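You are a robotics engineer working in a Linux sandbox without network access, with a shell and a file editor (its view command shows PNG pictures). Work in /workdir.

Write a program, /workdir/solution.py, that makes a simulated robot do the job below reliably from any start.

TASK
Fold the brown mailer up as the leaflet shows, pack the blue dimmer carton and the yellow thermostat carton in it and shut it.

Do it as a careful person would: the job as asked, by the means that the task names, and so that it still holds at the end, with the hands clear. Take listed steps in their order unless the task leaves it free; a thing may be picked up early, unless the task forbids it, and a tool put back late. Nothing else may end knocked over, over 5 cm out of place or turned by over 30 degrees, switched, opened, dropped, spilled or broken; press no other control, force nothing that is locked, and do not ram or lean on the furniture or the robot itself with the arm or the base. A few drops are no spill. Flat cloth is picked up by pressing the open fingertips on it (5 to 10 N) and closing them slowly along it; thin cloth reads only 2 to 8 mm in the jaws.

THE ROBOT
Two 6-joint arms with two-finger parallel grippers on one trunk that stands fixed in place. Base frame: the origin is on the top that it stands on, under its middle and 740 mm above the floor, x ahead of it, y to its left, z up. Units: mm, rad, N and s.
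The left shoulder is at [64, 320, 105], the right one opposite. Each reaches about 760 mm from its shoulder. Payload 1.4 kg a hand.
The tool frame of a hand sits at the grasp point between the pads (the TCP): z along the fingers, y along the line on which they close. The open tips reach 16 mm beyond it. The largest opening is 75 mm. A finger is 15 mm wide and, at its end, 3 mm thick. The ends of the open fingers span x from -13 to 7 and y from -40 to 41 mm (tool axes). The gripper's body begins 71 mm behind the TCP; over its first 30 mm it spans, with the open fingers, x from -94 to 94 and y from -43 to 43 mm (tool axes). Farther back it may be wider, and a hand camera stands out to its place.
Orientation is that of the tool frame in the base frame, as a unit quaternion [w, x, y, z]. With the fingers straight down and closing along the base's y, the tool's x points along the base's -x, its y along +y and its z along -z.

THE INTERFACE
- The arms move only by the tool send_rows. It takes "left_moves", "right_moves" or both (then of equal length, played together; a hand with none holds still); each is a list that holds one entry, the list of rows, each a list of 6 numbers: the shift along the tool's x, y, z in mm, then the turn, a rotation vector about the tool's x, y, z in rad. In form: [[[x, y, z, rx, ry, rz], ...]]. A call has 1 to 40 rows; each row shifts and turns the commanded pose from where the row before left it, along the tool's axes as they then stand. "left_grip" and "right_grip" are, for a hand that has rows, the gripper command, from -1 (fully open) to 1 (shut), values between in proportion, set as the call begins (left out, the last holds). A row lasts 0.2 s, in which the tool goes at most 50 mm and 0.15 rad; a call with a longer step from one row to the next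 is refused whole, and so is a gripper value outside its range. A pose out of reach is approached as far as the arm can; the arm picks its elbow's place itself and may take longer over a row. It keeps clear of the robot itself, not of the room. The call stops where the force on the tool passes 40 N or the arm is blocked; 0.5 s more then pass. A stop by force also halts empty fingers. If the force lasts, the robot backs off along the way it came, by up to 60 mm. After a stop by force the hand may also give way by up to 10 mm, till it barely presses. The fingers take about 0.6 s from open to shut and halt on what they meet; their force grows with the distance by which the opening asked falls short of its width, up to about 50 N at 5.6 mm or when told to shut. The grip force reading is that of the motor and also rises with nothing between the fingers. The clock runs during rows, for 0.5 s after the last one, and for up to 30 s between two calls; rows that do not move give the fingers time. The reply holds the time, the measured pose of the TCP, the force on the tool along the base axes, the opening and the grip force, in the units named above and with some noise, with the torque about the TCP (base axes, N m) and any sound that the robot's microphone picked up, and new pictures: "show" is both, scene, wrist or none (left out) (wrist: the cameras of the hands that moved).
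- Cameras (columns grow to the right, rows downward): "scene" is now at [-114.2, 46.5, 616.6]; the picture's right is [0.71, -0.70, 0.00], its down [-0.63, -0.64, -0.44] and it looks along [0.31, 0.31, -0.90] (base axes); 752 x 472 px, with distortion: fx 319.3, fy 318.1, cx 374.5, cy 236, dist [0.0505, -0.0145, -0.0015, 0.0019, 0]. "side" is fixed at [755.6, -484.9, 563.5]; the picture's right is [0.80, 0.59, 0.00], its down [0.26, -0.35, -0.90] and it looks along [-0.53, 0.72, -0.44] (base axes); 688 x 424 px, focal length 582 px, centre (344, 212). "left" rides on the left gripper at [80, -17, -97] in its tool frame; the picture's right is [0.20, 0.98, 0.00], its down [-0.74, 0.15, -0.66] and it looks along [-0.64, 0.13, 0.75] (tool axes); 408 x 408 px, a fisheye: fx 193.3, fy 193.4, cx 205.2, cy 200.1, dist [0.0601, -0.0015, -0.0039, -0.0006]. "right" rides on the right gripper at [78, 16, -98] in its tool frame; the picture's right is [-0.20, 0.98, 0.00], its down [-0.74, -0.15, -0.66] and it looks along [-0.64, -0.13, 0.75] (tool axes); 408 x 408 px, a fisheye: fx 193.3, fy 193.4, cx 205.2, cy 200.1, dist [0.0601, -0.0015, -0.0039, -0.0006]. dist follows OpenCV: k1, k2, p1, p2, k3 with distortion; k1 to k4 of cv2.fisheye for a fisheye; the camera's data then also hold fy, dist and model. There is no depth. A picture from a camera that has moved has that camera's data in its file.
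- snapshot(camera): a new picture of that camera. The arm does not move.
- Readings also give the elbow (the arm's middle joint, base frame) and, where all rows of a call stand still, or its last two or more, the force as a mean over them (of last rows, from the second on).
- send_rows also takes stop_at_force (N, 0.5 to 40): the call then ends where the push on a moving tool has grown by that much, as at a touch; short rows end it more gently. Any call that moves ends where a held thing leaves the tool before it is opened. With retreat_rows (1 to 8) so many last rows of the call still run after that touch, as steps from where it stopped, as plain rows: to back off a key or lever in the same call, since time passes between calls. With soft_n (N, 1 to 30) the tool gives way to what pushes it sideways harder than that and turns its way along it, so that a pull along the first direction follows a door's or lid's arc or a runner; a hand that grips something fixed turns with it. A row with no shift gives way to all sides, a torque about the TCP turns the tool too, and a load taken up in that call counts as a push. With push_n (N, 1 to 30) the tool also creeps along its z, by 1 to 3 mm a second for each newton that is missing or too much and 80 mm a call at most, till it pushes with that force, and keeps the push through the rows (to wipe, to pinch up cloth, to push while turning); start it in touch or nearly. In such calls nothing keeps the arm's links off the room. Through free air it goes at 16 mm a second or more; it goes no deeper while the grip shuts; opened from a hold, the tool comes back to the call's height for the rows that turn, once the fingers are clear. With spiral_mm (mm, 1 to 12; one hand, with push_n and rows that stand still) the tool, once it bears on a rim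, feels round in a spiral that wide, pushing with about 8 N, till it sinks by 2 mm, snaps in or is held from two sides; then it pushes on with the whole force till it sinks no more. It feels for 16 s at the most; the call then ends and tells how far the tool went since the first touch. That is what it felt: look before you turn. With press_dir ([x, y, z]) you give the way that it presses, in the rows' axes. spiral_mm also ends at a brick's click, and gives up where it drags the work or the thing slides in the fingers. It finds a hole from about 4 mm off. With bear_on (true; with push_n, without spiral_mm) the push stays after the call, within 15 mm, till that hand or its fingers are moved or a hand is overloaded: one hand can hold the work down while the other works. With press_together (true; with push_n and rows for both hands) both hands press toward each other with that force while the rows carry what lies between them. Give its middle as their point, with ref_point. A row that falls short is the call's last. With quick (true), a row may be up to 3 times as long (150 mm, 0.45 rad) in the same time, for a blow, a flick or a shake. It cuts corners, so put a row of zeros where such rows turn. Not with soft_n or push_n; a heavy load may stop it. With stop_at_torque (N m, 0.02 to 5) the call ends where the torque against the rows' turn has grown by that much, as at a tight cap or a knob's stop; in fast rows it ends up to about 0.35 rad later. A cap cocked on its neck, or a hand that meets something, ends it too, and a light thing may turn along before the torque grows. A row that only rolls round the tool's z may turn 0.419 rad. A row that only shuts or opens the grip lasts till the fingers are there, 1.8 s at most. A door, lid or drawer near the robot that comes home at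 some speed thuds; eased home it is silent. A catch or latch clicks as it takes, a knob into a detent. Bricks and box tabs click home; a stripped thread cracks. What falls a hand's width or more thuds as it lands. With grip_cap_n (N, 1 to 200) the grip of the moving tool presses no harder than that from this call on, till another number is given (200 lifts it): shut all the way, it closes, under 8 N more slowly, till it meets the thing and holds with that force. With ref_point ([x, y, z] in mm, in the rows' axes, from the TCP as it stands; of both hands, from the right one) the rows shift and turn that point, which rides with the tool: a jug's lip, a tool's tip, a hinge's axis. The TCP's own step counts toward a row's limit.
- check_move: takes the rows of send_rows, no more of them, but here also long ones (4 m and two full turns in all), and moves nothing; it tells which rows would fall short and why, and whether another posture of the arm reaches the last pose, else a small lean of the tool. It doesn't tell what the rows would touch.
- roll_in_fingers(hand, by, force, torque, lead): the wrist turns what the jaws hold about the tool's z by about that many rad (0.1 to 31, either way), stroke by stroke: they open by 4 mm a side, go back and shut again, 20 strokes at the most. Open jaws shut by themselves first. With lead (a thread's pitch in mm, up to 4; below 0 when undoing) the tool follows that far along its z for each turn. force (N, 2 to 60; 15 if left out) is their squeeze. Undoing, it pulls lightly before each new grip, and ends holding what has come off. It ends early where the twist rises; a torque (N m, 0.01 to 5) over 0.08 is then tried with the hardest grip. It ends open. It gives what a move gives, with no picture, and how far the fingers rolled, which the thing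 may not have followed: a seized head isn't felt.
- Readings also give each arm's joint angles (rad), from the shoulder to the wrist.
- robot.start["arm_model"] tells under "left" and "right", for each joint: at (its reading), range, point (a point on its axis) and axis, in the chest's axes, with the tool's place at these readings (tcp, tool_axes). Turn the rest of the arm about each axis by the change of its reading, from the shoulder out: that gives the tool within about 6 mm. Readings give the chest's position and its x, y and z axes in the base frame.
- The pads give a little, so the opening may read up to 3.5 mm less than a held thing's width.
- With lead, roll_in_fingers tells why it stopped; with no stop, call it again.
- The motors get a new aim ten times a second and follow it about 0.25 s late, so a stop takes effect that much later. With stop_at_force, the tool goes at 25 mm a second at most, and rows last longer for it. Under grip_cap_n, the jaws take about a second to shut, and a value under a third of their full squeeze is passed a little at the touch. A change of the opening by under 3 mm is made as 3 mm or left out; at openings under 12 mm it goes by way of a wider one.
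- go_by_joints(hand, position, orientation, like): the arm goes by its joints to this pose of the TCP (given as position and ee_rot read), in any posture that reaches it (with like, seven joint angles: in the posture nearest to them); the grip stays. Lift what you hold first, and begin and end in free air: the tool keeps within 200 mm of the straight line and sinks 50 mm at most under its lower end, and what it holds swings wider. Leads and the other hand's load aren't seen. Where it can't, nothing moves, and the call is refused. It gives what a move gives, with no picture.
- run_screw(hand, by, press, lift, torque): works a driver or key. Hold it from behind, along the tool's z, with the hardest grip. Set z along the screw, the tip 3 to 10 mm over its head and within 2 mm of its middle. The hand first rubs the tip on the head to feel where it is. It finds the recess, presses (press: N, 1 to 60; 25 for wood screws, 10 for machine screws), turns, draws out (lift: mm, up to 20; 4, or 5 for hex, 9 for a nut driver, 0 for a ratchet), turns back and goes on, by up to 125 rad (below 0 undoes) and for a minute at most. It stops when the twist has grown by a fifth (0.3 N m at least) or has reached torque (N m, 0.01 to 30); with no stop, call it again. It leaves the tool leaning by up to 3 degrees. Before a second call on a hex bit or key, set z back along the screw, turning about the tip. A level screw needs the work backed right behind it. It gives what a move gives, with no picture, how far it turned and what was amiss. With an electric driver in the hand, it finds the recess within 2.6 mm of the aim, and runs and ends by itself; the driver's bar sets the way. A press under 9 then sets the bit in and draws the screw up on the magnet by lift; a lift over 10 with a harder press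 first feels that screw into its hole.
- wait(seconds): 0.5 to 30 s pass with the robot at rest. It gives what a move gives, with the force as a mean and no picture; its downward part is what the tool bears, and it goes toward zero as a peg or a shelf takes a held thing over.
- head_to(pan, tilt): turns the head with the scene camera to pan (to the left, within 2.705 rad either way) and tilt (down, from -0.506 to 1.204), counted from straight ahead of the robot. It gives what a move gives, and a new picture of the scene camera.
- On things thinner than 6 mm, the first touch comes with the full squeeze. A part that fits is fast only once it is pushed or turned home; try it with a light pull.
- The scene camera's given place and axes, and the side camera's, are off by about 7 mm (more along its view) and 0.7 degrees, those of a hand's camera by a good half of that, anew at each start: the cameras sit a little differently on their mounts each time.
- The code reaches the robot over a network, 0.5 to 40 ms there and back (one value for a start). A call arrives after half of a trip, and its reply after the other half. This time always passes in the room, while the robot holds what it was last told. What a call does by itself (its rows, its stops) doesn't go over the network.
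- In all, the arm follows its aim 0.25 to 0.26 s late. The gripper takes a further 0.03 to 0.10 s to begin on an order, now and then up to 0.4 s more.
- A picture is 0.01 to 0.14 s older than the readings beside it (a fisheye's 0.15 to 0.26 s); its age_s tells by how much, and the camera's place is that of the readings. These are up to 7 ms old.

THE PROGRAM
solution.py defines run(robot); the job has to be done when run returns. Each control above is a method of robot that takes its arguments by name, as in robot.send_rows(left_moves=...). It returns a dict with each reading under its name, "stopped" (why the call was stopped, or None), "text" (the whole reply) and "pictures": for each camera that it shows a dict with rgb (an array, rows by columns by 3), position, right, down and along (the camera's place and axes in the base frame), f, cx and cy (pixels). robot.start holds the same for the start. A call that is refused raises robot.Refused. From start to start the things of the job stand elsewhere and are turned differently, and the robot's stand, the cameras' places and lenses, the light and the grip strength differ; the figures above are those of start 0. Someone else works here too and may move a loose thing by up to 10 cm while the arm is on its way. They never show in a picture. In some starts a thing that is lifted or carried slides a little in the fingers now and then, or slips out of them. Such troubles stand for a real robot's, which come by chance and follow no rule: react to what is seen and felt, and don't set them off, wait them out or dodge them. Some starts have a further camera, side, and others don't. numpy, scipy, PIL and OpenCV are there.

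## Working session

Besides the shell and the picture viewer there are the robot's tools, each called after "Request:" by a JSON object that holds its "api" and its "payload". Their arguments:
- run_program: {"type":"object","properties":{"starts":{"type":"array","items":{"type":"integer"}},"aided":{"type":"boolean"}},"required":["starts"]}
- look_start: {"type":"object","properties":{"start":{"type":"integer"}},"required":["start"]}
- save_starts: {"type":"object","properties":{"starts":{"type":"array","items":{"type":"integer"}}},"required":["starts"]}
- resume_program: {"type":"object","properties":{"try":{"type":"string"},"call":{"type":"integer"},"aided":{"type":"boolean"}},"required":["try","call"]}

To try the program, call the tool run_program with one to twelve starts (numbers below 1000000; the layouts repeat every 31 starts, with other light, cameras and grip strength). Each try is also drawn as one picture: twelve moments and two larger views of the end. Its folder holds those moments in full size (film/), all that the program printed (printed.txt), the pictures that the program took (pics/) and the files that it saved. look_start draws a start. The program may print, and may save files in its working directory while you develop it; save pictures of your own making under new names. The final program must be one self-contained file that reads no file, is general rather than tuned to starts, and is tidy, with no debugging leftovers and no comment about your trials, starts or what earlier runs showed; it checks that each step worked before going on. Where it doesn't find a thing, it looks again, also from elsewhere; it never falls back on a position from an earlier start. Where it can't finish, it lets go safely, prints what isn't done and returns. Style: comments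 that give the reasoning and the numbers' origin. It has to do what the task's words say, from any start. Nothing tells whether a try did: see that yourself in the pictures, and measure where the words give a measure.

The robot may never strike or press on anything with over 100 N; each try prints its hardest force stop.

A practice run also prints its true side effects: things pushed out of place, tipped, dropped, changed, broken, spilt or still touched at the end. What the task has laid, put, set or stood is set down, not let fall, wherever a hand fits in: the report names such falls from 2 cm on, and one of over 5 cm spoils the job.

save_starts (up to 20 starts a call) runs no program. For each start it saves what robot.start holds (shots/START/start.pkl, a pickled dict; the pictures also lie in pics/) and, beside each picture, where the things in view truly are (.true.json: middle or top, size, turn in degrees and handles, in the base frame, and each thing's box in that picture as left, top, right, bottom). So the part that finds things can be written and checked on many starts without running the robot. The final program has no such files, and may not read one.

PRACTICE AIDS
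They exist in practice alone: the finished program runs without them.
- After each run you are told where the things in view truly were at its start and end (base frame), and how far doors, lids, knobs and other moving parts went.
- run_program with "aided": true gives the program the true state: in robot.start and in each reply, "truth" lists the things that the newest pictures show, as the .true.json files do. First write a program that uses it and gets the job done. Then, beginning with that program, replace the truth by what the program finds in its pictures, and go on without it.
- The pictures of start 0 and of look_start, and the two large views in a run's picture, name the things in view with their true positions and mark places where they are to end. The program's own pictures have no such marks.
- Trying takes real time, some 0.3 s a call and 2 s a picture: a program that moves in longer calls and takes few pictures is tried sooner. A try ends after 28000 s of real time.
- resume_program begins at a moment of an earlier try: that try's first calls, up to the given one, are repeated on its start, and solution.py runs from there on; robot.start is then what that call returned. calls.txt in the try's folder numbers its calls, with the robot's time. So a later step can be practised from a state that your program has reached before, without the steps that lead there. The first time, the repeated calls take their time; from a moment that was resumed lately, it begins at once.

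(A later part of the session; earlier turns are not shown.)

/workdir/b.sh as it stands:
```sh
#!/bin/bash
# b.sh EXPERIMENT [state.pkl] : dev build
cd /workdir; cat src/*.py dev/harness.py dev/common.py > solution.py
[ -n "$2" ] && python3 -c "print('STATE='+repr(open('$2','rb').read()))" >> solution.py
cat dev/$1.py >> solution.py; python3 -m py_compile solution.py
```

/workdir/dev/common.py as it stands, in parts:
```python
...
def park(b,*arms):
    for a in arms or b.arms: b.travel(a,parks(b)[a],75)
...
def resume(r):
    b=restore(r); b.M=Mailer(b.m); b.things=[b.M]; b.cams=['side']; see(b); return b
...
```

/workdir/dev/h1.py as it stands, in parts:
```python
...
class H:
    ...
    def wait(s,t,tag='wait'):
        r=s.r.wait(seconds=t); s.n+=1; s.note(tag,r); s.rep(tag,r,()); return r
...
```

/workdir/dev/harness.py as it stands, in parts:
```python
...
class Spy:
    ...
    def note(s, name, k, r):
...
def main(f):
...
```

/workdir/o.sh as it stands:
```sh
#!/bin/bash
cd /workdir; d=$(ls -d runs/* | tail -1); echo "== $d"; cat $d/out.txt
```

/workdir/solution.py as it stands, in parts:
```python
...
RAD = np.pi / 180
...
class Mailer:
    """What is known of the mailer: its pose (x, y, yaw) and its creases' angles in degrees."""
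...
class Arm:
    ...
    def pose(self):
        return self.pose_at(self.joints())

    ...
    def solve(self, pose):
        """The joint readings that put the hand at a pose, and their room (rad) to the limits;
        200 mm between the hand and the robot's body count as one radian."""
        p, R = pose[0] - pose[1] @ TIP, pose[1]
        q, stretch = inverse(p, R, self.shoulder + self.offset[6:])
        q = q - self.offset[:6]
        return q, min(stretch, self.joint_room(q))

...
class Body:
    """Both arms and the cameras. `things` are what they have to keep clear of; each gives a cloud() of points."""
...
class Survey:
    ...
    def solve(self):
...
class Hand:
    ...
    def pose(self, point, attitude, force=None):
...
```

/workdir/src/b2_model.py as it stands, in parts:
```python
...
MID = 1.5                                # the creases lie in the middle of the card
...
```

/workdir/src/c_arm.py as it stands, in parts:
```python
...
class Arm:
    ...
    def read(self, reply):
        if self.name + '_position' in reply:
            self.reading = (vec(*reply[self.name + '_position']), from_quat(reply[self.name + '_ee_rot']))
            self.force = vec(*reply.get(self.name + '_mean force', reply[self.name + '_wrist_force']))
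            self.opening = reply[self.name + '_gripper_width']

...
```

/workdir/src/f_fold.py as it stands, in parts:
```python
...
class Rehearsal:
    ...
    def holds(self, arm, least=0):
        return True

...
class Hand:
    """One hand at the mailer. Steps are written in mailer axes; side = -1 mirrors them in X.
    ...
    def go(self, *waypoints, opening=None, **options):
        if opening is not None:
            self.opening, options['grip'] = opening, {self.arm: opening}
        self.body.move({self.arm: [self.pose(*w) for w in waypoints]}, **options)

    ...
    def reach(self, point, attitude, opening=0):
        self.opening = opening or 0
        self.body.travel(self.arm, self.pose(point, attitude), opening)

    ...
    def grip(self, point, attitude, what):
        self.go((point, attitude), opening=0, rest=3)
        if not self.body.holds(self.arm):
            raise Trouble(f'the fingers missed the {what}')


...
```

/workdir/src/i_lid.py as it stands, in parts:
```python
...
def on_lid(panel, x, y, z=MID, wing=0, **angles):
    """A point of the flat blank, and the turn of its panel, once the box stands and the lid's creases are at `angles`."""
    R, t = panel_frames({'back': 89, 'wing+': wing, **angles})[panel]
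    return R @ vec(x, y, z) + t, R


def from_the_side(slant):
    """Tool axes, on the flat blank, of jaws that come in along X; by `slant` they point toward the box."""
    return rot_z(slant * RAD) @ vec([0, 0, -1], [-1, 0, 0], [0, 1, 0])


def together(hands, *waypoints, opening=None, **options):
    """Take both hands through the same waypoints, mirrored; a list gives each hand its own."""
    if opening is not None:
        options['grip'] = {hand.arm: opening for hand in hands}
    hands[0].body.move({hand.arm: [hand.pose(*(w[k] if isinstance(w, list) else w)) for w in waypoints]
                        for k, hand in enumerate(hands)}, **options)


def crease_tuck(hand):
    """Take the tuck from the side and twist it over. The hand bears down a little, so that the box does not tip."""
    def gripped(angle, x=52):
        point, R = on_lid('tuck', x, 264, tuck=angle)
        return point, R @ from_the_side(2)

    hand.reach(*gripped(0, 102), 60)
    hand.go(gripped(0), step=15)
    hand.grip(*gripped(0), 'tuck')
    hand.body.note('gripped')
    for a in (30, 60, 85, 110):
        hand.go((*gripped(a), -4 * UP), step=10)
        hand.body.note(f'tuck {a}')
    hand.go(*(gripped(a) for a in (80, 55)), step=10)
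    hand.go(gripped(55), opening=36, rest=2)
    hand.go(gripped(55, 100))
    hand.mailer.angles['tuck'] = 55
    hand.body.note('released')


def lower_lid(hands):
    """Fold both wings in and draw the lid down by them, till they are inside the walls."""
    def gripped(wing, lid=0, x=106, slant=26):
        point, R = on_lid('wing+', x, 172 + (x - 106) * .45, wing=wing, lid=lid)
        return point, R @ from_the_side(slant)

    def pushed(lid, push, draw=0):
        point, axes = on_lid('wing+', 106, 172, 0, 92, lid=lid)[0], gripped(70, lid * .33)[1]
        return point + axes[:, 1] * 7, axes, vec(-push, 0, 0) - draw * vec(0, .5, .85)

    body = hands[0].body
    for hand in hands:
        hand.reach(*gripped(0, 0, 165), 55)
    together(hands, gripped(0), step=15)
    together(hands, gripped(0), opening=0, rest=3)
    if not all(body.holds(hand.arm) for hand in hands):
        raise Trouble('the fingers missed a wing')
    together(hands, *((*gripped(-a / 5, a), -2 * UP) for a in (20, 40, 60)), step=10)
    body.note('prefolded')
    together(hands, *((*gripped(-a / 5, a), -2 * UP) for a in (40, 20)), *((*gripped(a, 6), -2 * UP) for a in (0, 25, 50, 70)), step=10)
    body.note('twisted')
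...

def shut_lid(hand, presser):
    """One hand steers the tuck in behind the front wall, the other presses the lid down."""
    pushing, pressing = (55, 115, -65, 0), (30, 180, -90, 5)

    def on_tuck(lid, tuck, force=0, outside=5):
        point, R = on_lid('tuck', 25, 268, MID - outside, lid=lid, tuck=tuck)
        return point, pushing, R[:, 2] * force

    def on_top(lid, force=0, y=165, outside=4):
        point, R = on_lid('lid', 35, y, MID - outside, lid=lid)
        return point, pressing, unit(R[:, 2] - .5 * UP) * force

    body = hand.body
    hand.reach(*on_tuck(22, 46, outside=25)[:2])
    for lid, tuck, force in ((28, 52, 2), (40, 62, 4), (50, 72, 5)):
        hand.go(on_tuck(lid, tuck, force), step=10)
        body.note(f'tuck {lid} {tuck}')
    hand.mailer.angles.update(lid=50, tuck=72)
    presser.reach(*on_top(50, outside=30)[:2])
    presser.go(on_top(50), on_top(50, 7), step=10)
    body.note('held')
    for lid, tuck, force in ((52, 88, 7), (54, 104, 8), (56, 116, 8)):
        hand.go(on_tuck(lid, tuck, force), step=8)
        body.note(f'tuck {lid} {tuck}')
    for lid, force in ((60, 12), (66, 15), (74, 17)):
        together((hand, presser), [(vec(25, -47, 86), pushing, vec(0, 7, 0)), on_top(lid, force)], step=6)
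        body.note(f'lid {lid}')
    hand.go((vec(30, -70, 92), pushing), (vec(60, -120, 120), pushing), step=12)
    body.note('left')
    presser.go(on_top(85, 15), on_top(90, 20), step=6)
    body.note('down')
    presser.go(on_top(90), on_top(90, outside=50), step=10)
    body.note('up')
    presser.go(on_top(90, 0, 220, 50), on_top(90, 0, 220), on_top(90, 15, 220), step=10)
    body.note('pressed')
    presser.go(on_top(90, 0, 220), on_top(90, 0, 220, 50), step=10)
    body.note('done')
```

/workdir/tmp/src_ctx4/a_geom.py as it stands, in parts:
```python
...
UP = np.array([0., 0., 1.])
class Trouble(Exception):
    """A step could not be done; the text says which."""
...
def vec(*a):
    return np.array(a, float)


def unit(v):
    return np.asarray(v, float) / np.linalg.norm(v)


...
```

```bash
cd /workdir
cp src/i_lid.py tmp/i_lid_fork.py
python3 - <<'E'
s=open('src/i_lid.py').read()
s=s[:s.index('def lower_lid')]+'''def fold_wings(hands):
    """Fold each wing flat on to the lid, from where it springs back to square. The other hand holds the box."""
    def gripped(wing, x=104):
        point, R = on_lid('wing+', x, 178 + (x - 104) * .33, wing=wing)
        return point, R @ from_the_side(18)

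    def astride(x, ahead, push=0):
        point, R = on_lid('lid', x, 182, MID + ahead)
        return point, R @ from_the_side(12), vec(-push, 0, -1)

    body = hands[0].body
    for hand in hands:
        hand.reach(*gripped(0, 165), 55)
    together(hands, gripped(0), step=15)
    together(hands, gripped(0), opening=0, rest=3)
    if not all(body.holds(hand.arm) for hand in hands):
        raise Trouble('the fingers missed a wing')
    for hand in hands:
        hand.go(*((*gripped(a), -1.5 * UP) for a in (30, 60, 85, 110, 85, 58)), step=12)
        hand.go(gripped(56), opening=30, rest=2)
        hand.go(gripped(56, 160), (vec(150, 10, 135), gripped(25)[1]), astride(140, 5)[:2], step=18, rest=0)
        body.note('released')
        for x, ahead, opening, push in ((110, 5, 50, 0), (85, 5, 50, 3), (65, 5, 50, 4), (50, 8, 36, 4), (45, 6, 20, 2), (45, 1.5, 0, 0)):
            hand.go(astride(x, ahead, push), opening=opening, step=8, rest=2)
            body.note(f'pinch {x} {opening}')
    together(hands, astride(45, 8), opening=36, rest=2)
    together(hands, astride(70, 5), astride(125, 5), step=12)
    body.note('done')


'''+s[s.index('def shut_lid'):]
open('src/i_lid.py','w').write(s)
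E
cat > dev/x8.py <<'E'
def ex(r):
    b=resume(r); L,R=b.arms; b.cams=['side']; real=type(r._r).__name__!='Fake'; b.who='lr'
    if not real: b.M.angles={'tuck':50}
    b.M.angles.update(back=89,front=89,**{k+s:90 for k in('outer','top','inner','front ear','back ear') for s in '+-'})
    H=[Hand(b,R,b.M,1),Hand(b,L,b.M,-1)]
    fold_wings(H); b.mark()
run=main(ex)
E
./b.sh x8 runs/063_start8/state471.pkl; N=4 python3 tmp/dry.py 8 307 -6 -90 | cut -c1-150; grep LOADED tmp/out.txt
```

```text
526 done: l [-125.    56.1  124.6] e[ 0. -0. -0.] F[-0.3 -0.3  0.6] w36 r [125.   56.1 124.6] e[ 0. -0. -0.] F[0.2 0.2 0.2] w36 | M[307.0, -6.0] -90.0
STATE 526
calls 526 t 0.0 cpu 0
```

Request:
{"api": "resume_program", "payload": {"try": "063_start8", "call": 471, "aided": true}}

```text
start 8: the program ran to its end; ended at 696 s after 56 calls; force stops 0; side effects: none; picture: runs/068_start8/film.png
truly, at the start (base frame, mm): brown mailer middle [219.0, 135.0, 2.0], turned 94.0 degrees; blue dimmer carton middle [252.0, 468.0, 19.0], turned 48.0 degrees; brown mailer inside top [215.0, 135.0, 3.0], turned 94.0 degrees; yellow thermostat carton middle [185.0, 528.0, 17.0], turned 48.0 degrees; order board middle [220.0, 497.0, 4.0], turned 48.0 degrees; brown mailer left inner wall middle [233.0, -59.0, 2.0], turned to 0.0 degrees (shut 90.0, open 0.0); brown mailer left wall top middle [230.0, -25.0, 2.0], turned to 0.0 degrees (shut 90.0, open 0.0); brown mailer left front ear middle [316.0, 25.0, 2.0], turned to -0.0 degrees (shut 90.0, open 0.0); brown mailer left outer wall middle [228.0, 10.0, 2.0], turned to -0.0 degrees (shut 90.0, open 0.0); brown mailer right inner wall middle [205.0, 328.0, 2.0], turned to 0.0 degrees (shut 90.0, open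 0.0); brown mailer right wall top middle [207.0, 294.0, 2.0], turned to 0.0 degrees (shut 90.0, open 0.0); brown mailer left back ear middle [138.0, 12.0, 2.0], turned to 0.0 degrees (shut 90.0, open 0.0); brown mailer right back ear middle [122.0, 244.0, 2.0], turned to 0.0 degrees (shut 90.0, open 0.0); brown mailer right outer wall middle [210.0, 259.0, 2.0], turned to -0.0 degrees (shut 90.0, open 0.0)
truly, at the end (base frame, mm): brown mailer middle [317.0, -8.0, 2.0], turned -89.0 degrees; blue dimmer carton middle [255.0, 470.0, 19.0], turned 47.0 degrees; brown mailer inside top [321.0, -8.0, 3.0], turned -89.0 degrees; yellow thermostat carton middle [332.0, 26.0, 12.0], turned 3.0 degrees; brown mailer left lid wing middle [352.0, 75.0, 123.0], turned to 89.7 degrees (shut 90.0, open 0.0); brown mailer right lid wing middle [355.0, -84.0, 123.0], turned to 103.5 degrees (shut 90.0, open 0.0); brown mailer right wall top middle [319.0, -98.0, 65.0], turned to 90.4 degrees (shut 90.0, open 0.0); brown mailer left wall top middle [316.0, 82.0, 65.0], turned to 84.7 degrees (shut 90.0, open 0.0); brown mailer right outer wall middle [319.0, -101.0, 33.0], turned to 89.6 degrees (shut 90.0, open 0.0); brown mailer right inner wall middle [318.0, -94.0, 34.0], turned to 89.0 degrees (shut 90.0, open 0.0); brown mailer left outer wall middle [316.0, 86.0, 33.0], turned to 89.6 degrees (shut 90.0, open 0.0); brown mailer left inner wall middle [316.0, 78.0, 34.0], turned to 94.6 degrees (shut 90.0, open 0.0); brown mailer lid middle [376.0, -7.0, 122.0], turned to -0.5 degrees (shut 90.0, open 0.0); brown mailer tuck flap middle [356.0, -7.0, 198.0], turned to 48.9 degrees (shut 90.0, open 0.0); brown mailer back wall middle [376.0, -7.0, 33.0], turned to 90.2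 degrees (shut 90.0, open 0.0); brown mailer front wall middle [258.0, -9.0, 33.0], turned to 89.5 degrees (shut 90.0, open 0.0)
truly, parts that move: brown mailer left inner wall turns from 90 (shut) to 0 (open) degrees: 0 at the start, 0 to 94.6 on the way, 94.6 at the end; brown mailer left wall top turns from 90 (shut) to 0 (open) degrees: 0 at the start, 0 to 84.8 on the way, 84.7 at the end; brown mailer left front ear turns from 90 (shut) to 0 (open) degrees: -0 at the start, -0 to 89.5 on the way, 89.5 at the end; brown mailer left outer wall turns from 90 (shut) to 0 (open) degrees: -0 at the start, -0 to 89.6 on the way, 89.6 at the end; brown mailer right inner wall turns from 90 (shut) to 0 (open) degrees: 0 at the start, 0 to 89 on the way, 89 at the end; brown mailer right wall top turns from 90 (shut) to 0 (open) degrees: 0 at the start, 0 to 90.4 on the way, 90.4 at the end; brown mailer left back ear turns from 90 (shut) to 0 (open) degrees: 0 at the start, 0 to 0 on the way, 0 at the end; brown mailer right back ear turns from 90 (shut) to 0 (open) degrees: 0 at the start, 0 to 0 on the way, 0 at the end
```

```bash
cd /workdir && ./o.sh | sed -E 's/ (l|r)(be|fe|iw|ow|wt)=[0-9]+//g' | cut -c1-230; CROP=250,100,560,380 python3 dev/sheet.py L side 1 999 260 1750
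```

```text
== runs/068_start8
481 released: l [-106.    58.7  119.3] e[-2.   0.6 -1.2] F[0.1 0.7 0.2] w2 r [137.7  53.4 118.4] e[-2.3  0.2 -6.2] F[-3.5 -2.8 -3.5] w30 | M[310.0, -6.0] -90.0 t0 bw=90 rlw=53 tf=49
484 pinch 110 50: l [-105.8   58.6  119.3] e[-1.8  0.5 -1.2] F[-0.5  1.1 -0.2] w2 r [109.4  55.6 113.8] e[-1.9  2.9 -6.2] F[3.8 4.5 0.2] w50 | M[310.0, -6.0] -90.0 t0 bw=90 rlw=53 tf=49
487 pinch 85 50: l [-105.8   58.5  119.3] e[-1.8  0.4 -1.2] F[-0.9  1.3  0.1] w2 r [ 81.9  52.7 115.4] e[ 0.5  3.  -8.2] F[ 3.6  4.1 -0. ] w50 | M[310.0, -6.0] -90.0 t0 bw=90 rlw=92 tf=49
490 pinch 65 50: l [-105.9   57.9  119.3] e[-1.8  0.5 -1.1] F[-1.2  1.1 -0.2] w2 r [ 60.9  55.9 115.6] e[ 0.8  2.4 -8.8] F[3.7 4.  0.1] w50 | M[307.0, -4.0] -92.0 t0 bw=90 llw=2 rlw=126 tf=49
493 pinch 50 36: l [-105.8   59.6  119.2] e[-1.8  0.5 -1.3] F[-1.2  0.4 -0.2] w2 r [ 44.6  46.5 115.6] e[-0.5  0.  -8.6] F[2.8 3.3 0.8] w36 | M[309.0, -6.0] -90.0 t0 bw=90 rlw=141 tf=49
496 pinch 45 20: l [-105.9   57.7  119.2] e[-1.9  0.4 -1.3] F[-1.1  1.2 -0.3] w2 r [ 43.   50.8 115.2] e[-0.2 -0.5 -6.8] F[ 1.9 -3.2  0.4] w20 | M[309.0, -5.0] -91.0 t0 bw=90 rlw=156 tf=49
499 pinch 45 0: l [-105.    58.8  119.3] e[-2.   0.5 -1.2] F[-1.5  1.4  0.3] w2 r [ 44.6  57.8 114.8] e[-2.5 -1.1 -4.9] F[ 1.7 -1.3  2.1] w7 | M[308.0, -4.0] -91.0 t0 bw=90 rlw=172 tf=49
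504 released: l [-138.6   46.9  123.2] e[ 0.2 -4.5 -1.3] F[-3.3  4.1  0.3] w30 r [ 44.5  59.7 115.1] e[-2.6 -1.  -4.7] F[ 0.9 -0.1  1.1] w7 | M[307.0, -3.0] -92.0 t1 bw=90 llw=53 rlw=172 tf=49
507 pinch 110 50: l [-111.5   50.8  118.9] e[-1.3 -1.2 -0.8] F[-2.8  4.1 -0.1] w50 r [ 44.3  59.5 115.1] e[-2.8 -1.2 -4.6] F[ 1.2 -0.8  1. ] w7 | M[307.0, -3.0] -92.0 t1 bw=90 llw=57 rlw=172 tf=49
510 pinch 85 50: l [-82.7  48.4 120.1] e[-3.2 -1.1 -3.1] F[-3.6  4.2 -0.4] w50 r [ 44.4  59.7 115. ] e[-2.6 -1.  -4.7] F[ 1.5 -1.1  0.7] w7 | M[307.0, -3.0] -92.0 t1 bw=90 llw=96 rlw=172 tf=49
513 pinch 65 50: l [-60.9  48.6 122. ] e[-3.2 -0.3 -2. ] F[-3.8  3.5  1.1] w50 r [ 44.4  59.7 114.9] e[-2.6 -1.  -4.8] F[ 1.2 -0.6  1. ] w7 | M[307.0, -3.0] -92.0 t1 bw=90 llw=124 rlw=172 tf=49
516 pinch 50 36: l [-45.8  45.3 123.5] e[-3.  -0.2 -0.4] F[-2.8  0.4  0.7] w36 r [ 44.5  59.1 114.8] e[-2.6 -0.6 -4.9] F[ 1.7 -0.7  0.8] w7 | M[308.0, -3.0] -92.0 t0 bw=90 llw=140 rlw=172 tf=49
519 pinch 45 20: l [-45.1  52.9 122.6] e[-3.6  0.4  0.9] F[-2.2 -3.5  0.2] w20 r [ 44.6  59.1 115. ] e[-2.5 -1.8 -4.7] F[ 1.8 -1.2  1.1] w7 | M[306.0, -4.0] -91.0 t0 bw=90 llw=157 l=-2 rlw=172 tf=49
522 pinch 45 0: l [-43.9  59.1 121.8] e[ 0.2 -2.9  2.4] F[-1.  -1.3  0.5] w7 r [ 45.5  59.5 114.8] e[-2.6 -2.5 -4.9] F[ 2.1 -0.6  1.4] w7 | M[304.0, -4.0] -90.0 t0 bw=90 llw=172 l=-2 rlw=172 tf=49
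526 done: l [-127.    45.6  117.9] e[ 0.6 -2.3 -1.8] F[0.4 1.2 0. ] w36 r [121.8  45.2 115.2] e[-3.4  2.  -4.9] F[ 0.1 -1.6 -0.6] w36 | M[317.0, -8.0] -89.0 t0 bw=90 llw=90 rlw=104 tf=49
STATE 527
calls 527 t 696.2 cpu 1
15
```

```bash
cd /workdir
python3 - <<'E'
s=open('src/i_lid.py').read()
a=s.index('def crease_tuck'); b=s.index('def fold_wings')
s=s[:a]+s[b:s.index('def shut_lid')]+'''def shut_lid(hand, presser):
    """One hand creases the tuck and steers it in behind the front wall, the other presses the lid down."""
    pushing, pressing = (55, 115, -65, 0), (30, 180, -90, 5)

    def gripped(tuck, lid=0, x=54):
        point, R = on_lid('tuck', x, 263, tuck=tuck, lid=lid)
        return point, R @ from_the_side(2)

    def on_tuck(lid, tuck, force=0, outside=5):
        point, R = on_lid('tuck', 5, 268, MID - outside, lid=lid, tuck=tuck)
        return point, pushing, R[:, 2] * force

    def on_top(lid, force=0, y=170, outside=4):
        point, R = on_lid('lid', 5, y, MID - outside, lid=lid)
        return point, pressing, unit(R[:, 2] - .5 * UP) * force

    body, tuck = hand.body, hand.mailer.angles.get('tuck', 0)
    hand.reach(*gripped(tuck, 0, 102), 60)
    hand.go(gripped(tuck), step=15)
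    hand.grip(*gripped(tuck), 'tuck')
    hand.go(*((*gripped(a), -3 * UP) for a in np.linspace(tuck, 106, 5)), step=10)
    body.note('twisted')
    hand.go(*((*gripped(a, lid), -3 * UP) for a, lid in ((80, 12), (55, 25), (52, 40), (52, 52))), step=10)
    body.note('lowered')
    hand.mailer.angles.update(lid=50, tuck=50)
    presser.reach(*on_top(50, outside=30)[:2])
    presser.go(on_top(50), on_top(50, 6), step=10)
    body.note('held')
    hand.go(gripped(50, 50), opening=36, rest=2)
    hand.go(gripped(50, 50, 102))
    body.note('let go')
    hand.reach(*on_tuck(50, 50, outside=25)[:2])
    for lid, tuck, force in ((51, 62, 3), (52, 80, 5), (53, 98, 7), (55, 114, 8)):
        hand.go(on_tuck(lid, tuck, force), step=8)
        body.note(f'tuck {lid} {tuck}')
    for lid, force in ((60, 9), (66, 12), (74, 14)):
        together((hand, presser), [(vec(5, -47, 86), pushing, vec(0, 7, 0)), on_top(lid, force)], step=6)
        body.note(f'lid {lid}')
    hand.go((vec(10, -70, 92), pushing), (vec(60, -120, 120), pushing), step=12)
    body.note('left')
    presser.go(on_top(85, 15), on_top(90, 20), step=6)
    body.note('down')
    presser.go(on_top(90), on_top(90, outside=50), step=10)
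    body.note('up')
    presser.go(on_top(90, 0, 220, 50), on_top(90, 0, 220), on_top(90, 15, 220), step=10)
    body.note('pressed')
    presser.go(on_top(90, 0, 220), on_top(90, 0, 220, 50), step=10)
    body.note('done')
'''
open('src/i_lid.py','w').write(s)
E
cat > dev/x8.py <<'E'
def ex(r):
    b=resume(r); L,R=b.arms; b.cams=['side']; real=type(r._r).__name__!='Fake'; b.who='lr'
    if not real: b.M.angles={}
    b.M.angles.update(back=89,front=89,lid=0,tuck=49,**{k+s:90 for k in('outer','top','inner','front ear','back ear','wing') for s in '+-'})
    H=[Hand(b,R,b.M,1),Hand(b,L,b.M,-1)]
    shut_lid(*H); park(b); r.wait(seconds=5); b.note('end'); b.mark()
run=main(ex)
E
./b.sh x8 runs/068_start8/state527.pkl; N=4 python3 tmp/dry.py 8 317 -8 -89 | cut -c1-150; grep LOADED tmp/out.txt;  N=4 python3 tmp/dry.py 8 270 -8 -89 | cut -c1-150; grep LOADED tmp/out.txt
```

```text
LOADED OUT [263.2 -62.9 130.3] [ 0.  0. -3.]
EXC move:537 < go:802 < shut_lid:1191 < ex:1354 Trouble('the right hand cannot reach [263. -63. 130.]')
calls 534 t 0.0 cpu 0

LOADED OUT [263.2 -62.9 130.3] [ 0.  0. -3.]
LOADED OUT [216.2 -62.9 130.3] [ 0.  0. -3.]
EXC move:537 < go:802 < shut_lid:1191 < ex:1354 Trouble('the right hand cannot reach [232. -63. 153.]')
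calls 534 t 0.0 cpu 0

LOADED OUT [232.4 -62.7 152.8] [ 0.  0. -3.]
LOADED OUT [216.2 -62.9 130.3] [ 0.  0. -3.]
```

```bash
cd /workdir && cat > tmp/g3.py <<'E'
import sys,pickle; sys.path.insert(0,'/workdir'); import os; os.chdir('/workdir/tmp')
from solution import *
st=pickle.load(open('../shots/8/start.pkl','rb'))
class R_: start=st
b=Body(R_)
for x0,y0,yaw in ((260,0,-90),(300,0,-90),(260,0,-80),(260,0,-100),(260,30,-90)):
  M=Mailer(vec(x0,y0,yaw*RAD)); h=Hand(b,b.right,M,1)
  for sl in (-4,2,8):
    out=[]
    for t,l in ((0,0),(50,0),(105,0),(30,30),(30,50),(50,30),(50,40),(50,50),(10,50)):
        p,R=on_lid('tuck',54,263,tuck=t,lid=l); q,r=h.arm.solve(h.pose(p,R@from_the_side(sl),-3*UP)); out.append(round(r,2))
        if (t,l)==(50,50): Q=q
    print(x0,y0,yaw,sl,out,(Q/RAD).round())
E
python3 tmp/g3.py 2>&1 | sed 's/np.float64//g; s/[()]//g'
```

```text
260 0 -90 -4 [0.19, 0.18, 0.18, 0.08, -0.12, 0.02, -0.07, -0.16, -0.06] [  28.  -16.  184.  -73.  -66. -100.]
260 0 -90 2 [0.22, 0.31, 0.12, 0.12, -0.13, 0.01, -0.11, -0.22, -0.02] [ 34. -17. 188. -76. -54. -98.]
260 0 -90 8 [0.29, 0.4, 0.05, 0.15, -0.13, -0.0, -0.14, -0.27, 0.02] [ 42. -18. 190. -79. -40. -97.]
300 0 -90 -4 [0.16, 0.14, 0.15, 0.19, -0.01, 0.14, 0.05, -0.03, 0.04] [  21.   -3.  177.  -78.  -73. -100.]
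300 0 -90 2 [0.19, 0.26, 0.26, 0.21, -0.04, 0.11, -0.01, -0.1, 0.06] [ 25.  -2. 181. -85. -63. -98.]
300 0 -90 8 [0.26, 0.39, 0.19, 0.23, -0.07, 0.08, -0.05, -0.16, 0.08] [ 31.  -1. 184. -90. -51. -97.]
260 0 -80 -4 [-0.24, -0.66, -0.51, -0.39, -0.06, -0.01, 0.02, -0.02, -0.38] [  17.  -10.  176.  -63.  -86. -108.]
260 0 -80 2 [0.08, 0.11, 0.11, 0.14, -0.05, 0.11, -0.01, -0.11, 0.06] [ 20.  -2. 181. -87. -78. -97.]
260 0 -80 8 [0.18, 0.24, 0.15, 0.25, -0.07, 0.08, -0.07, -0.18, 0.09] [ 24.  -0. 185. -95. -68. -95.]
260 0 -100 -4 [0.37, 0.2, 0.06, 0.02, -0.17, -0.05, -0.14, -0.23, -0.1] [ 46. -33. 188. -59. -38. -99.]
260 0 -100 2 [0.4, 0.25, -0.0, 0.07, -0.15, -0.04, -0.15, -0.26, -0.05] [ 56. -32. 190. -62. -22. -98.]
260 0 -100 8 [0.45, 0.3, -0.05, 0.11, -0.14, -0.03, -0.15, -0.28, 0.0] [ 67. -22. 191. -74.  -5. -98.]
260 30 -90 -4 [0.3, 0.3, 0.21, 0.12, -0.07, 0.06, -0.03, -0.11, -0.02] [ 38.  -8. 181. -77. -56. -99.]
260 30 -90 2 [0.32, 0.38, 0.16, 0.15, -0.09, 0.04, -0.07, -0.16, 0.01] [ 44.  -7. 184. -82. -44. -98.]
260 30 -90 8 [0.37, 0.42, 0.1, 0.17, -0.1, 0.03, -0.09, -0.19, 0.04] [ 52.  -4. 186. -87. -30. -97.]
```

```bash
cd /workdir && python3 - <<'E'
s=open('src/i_lid.py').read()
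s=s[:s.index('def shut_lid')]+'''def crease_tuck(hand):
    """Take the tuck from the side and twist it over. The hand bears down a little, so that the box does not tip."""
    def gripped(angle, x=54):
        point, R = on_lid('tuck', x, 263, tuck=angle)
        return point, R @ from_the_side(2)

    tuck = hand.mailer.angles.get('tuck', 0)
    hand.reach(*gripped(tuck, 102), 60)
    hand.go(gripped(tuck), step=15)
    hand.grip(*gripped(tuck), 'tuck')
    hand.go(*((*gripped(a), -3 * UP) for a in np.linspace(tuck, 108, 5)), step=10)
    hand.body.note('twisted')
    hand.go(*(gripped(a) for a in (80, 55)), step=10)
    hand.go(gripped(55), opening=36, rest=2)
    hand.go(gripped(55, 100))
    hand.mailer.angles['tuck'] = 50


def shut_lid(hand, presser):
    """One hand draws the lid down by the tuck and steers that in behind the front wall; the other presses the lid."""
    pressing = (30, 180, -90, 5)

    def on_tuck(lid, tuck, force=0, radius=25, outside=5):
        point, R = on_lid('tuck', 5, 236 + radius, MID - outside, lid=lid, tuck=tuck)
        toward = np.interp(lid + tuck, (70, 150), (175, 115))
        return point, (56, toward, toward - 180, 0), R[:, 2] * force

    def on_top(lid, force=0, y=170, outside=4):
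        point, R = on_lid('lid', 5, y, MID - outside, lid=lid)
        return point, pressing, unit(R[:, 2] - .5 * UP) * force

    body = hand.body
    hand.reach(*on_tuck(0, 50, outside=25)[:2])
    for lid, tuck, force in ((3, 54, 2), (16, 60, 4), (30, 63, 4), (42, 66, 4), (50, 70, 4)):
        hand.go(on_tuck(lid, tuck, force), step=10)
        body.note(f'tuck {lid} {tuck}')
    hand.mailer.angles.update(lid=50, tuck=70)
    presser.reach(*on_top(50, outside=30)[:2])
    presser.go(on_top(50), on_top(50, 6), step=10)
    body.note('held')
    for lid, tuck, force, radius in ((51, 84, 5, 28), (53, 99, 7, 31), (55, 114, 8, 33)):
        hand.go(on_tuck(lid, tuck, force, radius), step=8)
        body.note(f'tuck {lid} {tuck}')
    pushing = on_tuck(60, 110)[1]
    for lid, force in ((60, 9), (66, 12), (74, 14)):
        together((hand, presser), [(vec(5, -47, 86), pushing, vec(0, 7, 0)), on_top(lid, force)], step=6)
        body.note(f'lid {lid}')
    hand.go((vec(10, -70, 92), pushing), (vec(60, -120, 120), pushing), step=12)
    body.note('left')
    presser.go(on_top(85, 15), on_top(90, 20), step=6)
    body.note('down')
    presser.go(on_top(90), on_top(90, outside=50), step=10)
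    body.note('up')
    presser.go(on_top(90, 0, 220, 50), on_top(90, 0, 220), on_top(90, 15, 220), step=10)
    body.note('pressed')
    presser.go(on_top(90, 0, 220), on_top(90, 0, 220, 50), step=10)
    body.note('done')
'''
open('src/i_lid.py','w').write(s)
E
sed -i 's/    shut_lid(\*H)/    crease_tuck(H[0]); b.mark(); shut_lid(*H)/' dev/x8.py
./b.sh x8 runs/068_start8/state527.pkl; N=4 python3 tmp/dry.py 8 317 -8 -89 | cut -c1-150; grep LOADED tmp/out.txt;  N=4 python3 tmp/dry.py 8 270 -8 -89 | cut -c1-150; grep LOADED tmp/out.txt
```

```text
595 end: l [-409.5  -79.9  110. ] e[ 0.  0. -0.] F[-0.3 -0.3  0.6] w75 r [390.4 -93.8 110. ] e[-0. -0.  0.] F[0.2 0.2 0.2] w75 | M[317.0, -8.0] -89.0 
STATE 595
calls 595 t 0.0 cpu 0

595 end: l [-408.6  -32.9  110. ] e[-0. -0. -0.] F[-0.3 -0.3  0.6] w75 r [391.2 -46.8 110. ] e[-0.  0. -0.] F[0.2 0.2 0.2] w75 | M[270.0, -8.0] -89.0 
STATE 595
calls 595 t 0.0 cpu 0
```

```bash
cd /workdir; ls; wc -l src/*.py dev/*.py; cat src/i_lid.py; cat dev/x8.py
```

```text
__pycache__
b.sh
dev
o.sh
pics
runs
shots
solution.py
src
start0
tmp
   211 src/a_geom.py
    68 src/b2_model.py
   115 src/b_flat.py
   211 src/c_arm.py
    72 src/d_cal.py
    57 src/e_drag.py
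   238 src/f_fold.py
   105 src/g_side.py
    38 src/h_pack.py
   110 src/i_lid.py
    18 dev/arm.py
    36 dev/cal0.py
    25 dev/cam.py
    15 dev/coll.py
    84 dev/common.py
    14 dev/e1.py
    27 dev/e2.py
    64 dev/fit0.py
    54 dev/h0.py
   175 dev/h1.py
    47 dev/harness.py
    24 dev/kin.py
    20 dev/sheet.py
    31 dev/x1.py
    41 dev/x2.py
     4 dev/x3.py
    20 dev/x3b.py
     4 dev/x4.py
    28 dev/x5.py
    37 dev/x6.py
    17 dev/x7.py
     7 dev/x8.py
    21 dev/x9.py
  2038 total


# ------------------------------------------------------------------ the lid

def on_lid(panel, x, y, z=MID, wing=0, **angles):
    """A point of the flat blank, and the turn of its panel, once the box stands and the lid's creases are at `angles`."""
    R, t = panel_frames({'back': 89, 'wing+': wing, **angles})[panel]
    return R @ vec(x, y, z) + t, R


def from_the_side(slant):
    """Tool axes, on the flat blank, of jaws that come in along X; by `slant` they point toward the box."""
    return rot_z(slant * RAD) @ vec([0, 0, -1], [-1, 0, 0], [0, 1, 0])


def together(hands, *waypoints, opening=None, **options):
    """Take both hands through the same waypoints, mirrored; a list gives each hand its own."""
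    if opening is not None:
        options['grip'] = {hand.arm: opening for hand in hands}
    hands[0].body.move({hand.arm: [hand.pose(*(w[k] if isinstance(w, list) else w)) for w in waypoints]
                        for k, hand in enumerate(hands)}, **options)


def fold_wings(hands):
    """Fold each wing flat on to the lid, from where it springs back to square. The other hand holds the box."""
    def gripped(wing, x=104):
        point, R = on_lid('wing+', x, 178 + (x - 104) * .33, wing=wing)
        return point, R @ from_the_side(18)

    def astride(x, ahead, push=0):
        point, R = on_lid('lid', x, 182, MID + ahead)
        return point, R @ from_the_side(12), vec(-push, 0, -1)

    body = hands[0].body
    for hand in hands:
        hand.reach(*gripped(0, 165), 55)
    together(hands, gripped(0), step=15)
    together(hands, gripped(0), opening=0, rest=3)
    if not all(body.holds(hand.arm) for hand in hands):
        raise Trouble('the fingers missed a wing')
    for hand in hands:
        hand.go(*((*gripped(a), -1.5 * UP) for a in (30, 60, 85, 110, 85, 58)), step=12)
        hand.go(gripped(56), opening=30, rest=2)
        hand.go(gripped(56, 160), (vec(150, 10, 135), gripped(25)[1]), astride(140, 5)[:2], step=18, rest=0)
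        body.note('released')
        for x, ahead, opening, push in ((110, 5, 50, 0), (85, 5, 50, 3), (65, 5, 50, 4), (50, 8, 36, 4), (45, 6, 20, 2), (45, 1.5, 0, 0)):
            hand.go(astride(x, ahead, push), opening=opening, step=8, rest=2)
            body.note(f'pinch {x} {opening}')
    together(hands, astride(45, 8), opening=36, rest=2)
    together(hands, astride(70, 5), astride(125, 5), step=12)
    body.note('done')


def crease_tuck(hand):
    """Take the tuck from the side and twist it over. The hand bears down a little, so that the box does not tip."""
    def gripped(angle, x=54):
        point, R = on_lid('tuck', x, 263, tuck=angle)
        return point, R @ from_the_side(2)

    tuck = hand.mailer.angles.get('tuck', 0)
    hand.reach(*gripped(tuck, 102), 60)
    hand.go(gripped(tuck), step=15)
    hand.grip(*gripped(tuck), 'tuck')
    hand.go(*((*gripped(a), -3 * UP) for a in np.linspace(tuck, 108, 5)), step=10)
    hand.body.note('twisted')
    hand.go(*(gripped(a) for a in (80, 55)), step=10)
    hand.go(gripped(55), opening=36, rest=2)
    hand.go(gripped(55, 100))
    hand.mailer.angles['tuck'] = 50


def shut_lid(hand, presser):
    """One hand draws the lid down by the tuck and steers that in behind the front wall; the other presses the lid."""
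    pressing = (30, 180, -90, 5)

    def on_tuck(lid, tuck, force=0, radius=25, outside=5):
        point, R = on_lid('tuck', 5, 236 + radius, MID - outside, lid=lid, tuck=tuck)
        toward = np.interp(lid + tuck, (70, 150), (175, 115))
        return point, (56, toward, toward - 180, 0), R[:, 2] * force

    def on_top(lid, force=0, y=170, outside=4):
        point, R = on_lid('lid', 5, y, MID - outside, lid=lid)
        return point, pressing, unit(R[:, 2] - .5 * UP) * force

    body = hand.body
    hand.reach(*on_tuck(0, 50, outside=25)[:2])
    for lid, tuck, force in ((3, 54, 2), (16, 60, 4), (30, 63, 4), (42, 66, 4), (50, 70, 4)):
        hand.go(on_tuck(lid, tuck, force), step=10)
        body.note(f'tuck {lid} {tuck}')
    hand.mailer.angles.update(lid=50, tuck=70)
    presser.reach(*on_top(50, outside=30)[:2])
    presser.go(on_top(50), on_top(50, 6), step=10)
    body.note('held')
    for lid, tuck, force, radius in ((51, 84, 5, 28), (53, 99, 7, 31), (55, 114, 8, 33)):
        hand.go(on_tuck(lid, tuck, force, radius), step=8)
        body.note(f'tuck {lid} {tuck}')
    pushing = on_tuck(60, 110)[1]
    for lid, force in ((60, 9), (66, 12), (74, 14)):
        together((hand, presser), [(vec(5, -47, 86), pushing, vec(0, 7, 0)), on_top(lid, force)], step=6)
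        body.note(f'lid {lid}')
    hand.go((vec(10, -70, 92), pushing), (vec(60, -120, 120), pushing), step=12)
    body.note('left')
    presser.go(on_top(85, 15), on_top(90, 20), step=6)
    body.note('down')
    presser.go(on_top(90), on_top(90, outside=50), step=10)
    body.note('up')
    presser.go(on_top(90, 0, 220, 50), on_top(90, 0, 220), on_top(90, 15, 220), step=10)
    body.note('pressed')
    presser.go(on_top(90, 0, 220), on_top(90, 0, 220, 50), step=10)
    body.note('done')
def ex(r):
    b=resume(r); L,R=b.arms; b.cams=['side']; real=type(r._r).__name__!='Fake'; b.who='lr'
    if not real: b.M.angles={}
    b.M.angles.update(back=89,front=89,lid=0,tuck=49,**{k+s:90 for k in('outer','top','inner','front ear','back ear','wing') for s in '+-'})
    H=[Hand(b,R,b.M,1),Hand(b,L,b.M,-1)]
    crease_tuck(H[0]); b.mark(); shut_lid(*H); park(b); r.wait(seconds=5); b.note('end'); b.mark()
run=main(ex)
```

Request:
{"api": "resume_program", "payload": {"try": "068_start8", "call": 527, "aided": true}}

```text
start 8: the program ran to its end; ended at 767 s after 70 calls; force stops 0; side effects: none; picture: runs/069_start8/film.png
truly, at the start (base frame, mm): brown mailer middle [219.0, 135.0, 2.0], turned 94.0 degrees; blue dimmer carton middle [252.0, 468.0, 19.0], turned 48.0 degrees; brown mailer inside top [215.0, 135.0, 3.0], turned 94.0 degrees; yellow thermostat carton middle [185.0, 528.0, 17.0], turned 48.0 degrees; order board middle [220.0, 497.0, 4.0], turned 48.0 degrees; brown mailer left inner wall middle [233.0, -59.0, 2.0], turned to 0.0 degrees (shut 90.0, open 0.0); brown mailer left wall top middle [230.0, -25.0, 2.0], turned to 0.0 degrees (shut 90.0, open 0.0); brown mailer left front ear middle [316.0, 25.0, 2.0], turned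 to -0.0 degrees (shut 90.0, open 0.0); brown mailer left outer wall middle [228.0, 10.0, 2.0], turned to -0.0 degrees (shut 90.0, open 0.0); brown mailer right inner wall middle [205.0, 328.0, 2.0], turned to 0.0 degrees (shut 90.0, open 0.0); brown mailer right wall top middle [207.0, 294.0, 2.0], turned to 0.0 degrees (shut 90.0, open 0.0); brown mailer left back ear middle [138.0, 12.0, 2.0], turned to 0.0 degrees (shut 90.0, open 0.0); brown mailer right back ear middle [122.0, 244.0, 2.0], turned to 0.0 degrees (shut 90.0, open 0.0); brown mailer right outer wall middle [210.0, 259.0, 2.0], turned to -0.0 degrees (shut 90.0, open 0.0)
truly, at the end (base frame, mm): brown mailer middle [179.0, -38.0, 2.0], turned -101.0 degrees; blue dimmer carton middle [255.0, 470.0, 19.0], turned 47.0 degrees; brown mailer inside top [183.0, -39.0, 3.0], turned -101.0 degrees; yellow thermostat carton middle [203.0, -9.0, 12.0], turned -10.0 degrees; order board middle [224.0, 505.0, 4.0], turned 47.0 degrees; brown mailer right wall top middle [162.0, -126.0, 65.0], turned to 90.3 degrees (shut 90.0, open 0.0); brown mailer right lid wing middle [171.0, -114.0, 100.0], turned to 102.9 degrees (shut 90.0, open 0.0); brown mailer right outer wall middle [161.0, -130.0, 33.0], turned to 89.6 degrees (shut 90.0, open 0.0); brown mailer right inner wall middle [162.0, -123.0, 34.0], turned to 89.0 degrees (shut 90.0, open 0.0); brown mailer left wall top middle [197.0, 51.0, 65.0], turned to 84.7 degrees (shut 90.0, open 0.0); brown mailer lid middle [205.0, -43.0, 112.0], turned to 32.4 degrees (shut 90.0, open 0.0); brown mailer left outer wall middle [198.0, 54.0, 33.0], turned to 89.6 degrees (shut 90.0, open 0.0); brown mailer left lid wing middle [201.0, 42.0, 100.0], turned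 to 89.3 degrees (shut 90.0, open 0.0); brown mailer left front ear middle [165.0, 57.0, 32.0], turned to 89.5 degrees (shut 90.0, open 0.0); brown mailer back wall middle [236.0, -49.0, 33.0], turned to 91.2 degrees (shut 90.0, open 0.0); brown mailer left inner wall middle [196.0, 47.0, 34.0], turned to 94.7 degrees (shut 90.0, open 0.0)
truly, parts that move: brown mailer left inner wall turns from 90 (shut) to 0 (open) degrees: 0 at the start, 0 to 94.7 on the way, 94.7 at the end; brown mailer left wall top turns from 90 (shut) to 0 (open) degrees: 0 at the start, 0 to 84.8 on the way, 84.7 at the end; brown mailer left front ear turns from 90 (shut) to 0 (open) degrees: -0 at the start, -0 to 89.5 on the way, 89.5 at the end; brown mailer left outer wall turns from 90 (shut) to 0 (open) degrees: -0 at the start, -0 to 89.6 on the way, 89.6 at the end; brown mailer right inner wall turns from 90 (shut) to 0 (open) degrees: 0 at the start, 0 to 89 on the way, 89 at the end; brown mailer right wall top turns from 90 (shut) to 0 (open) degrees: 0 at the start, 0 to 90.4 on the way, 90.3 at the end; brown mailer left back ear turns from 90 (shut) to 0 (open) degrees: 0 at the start, 0 to 0 on the way, 0 at the end; brown mailer right back ear turns from 90 (shut) to 0 (open) degrees: 0 at the start, 0 to 0 on the way, 0 at the end
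```

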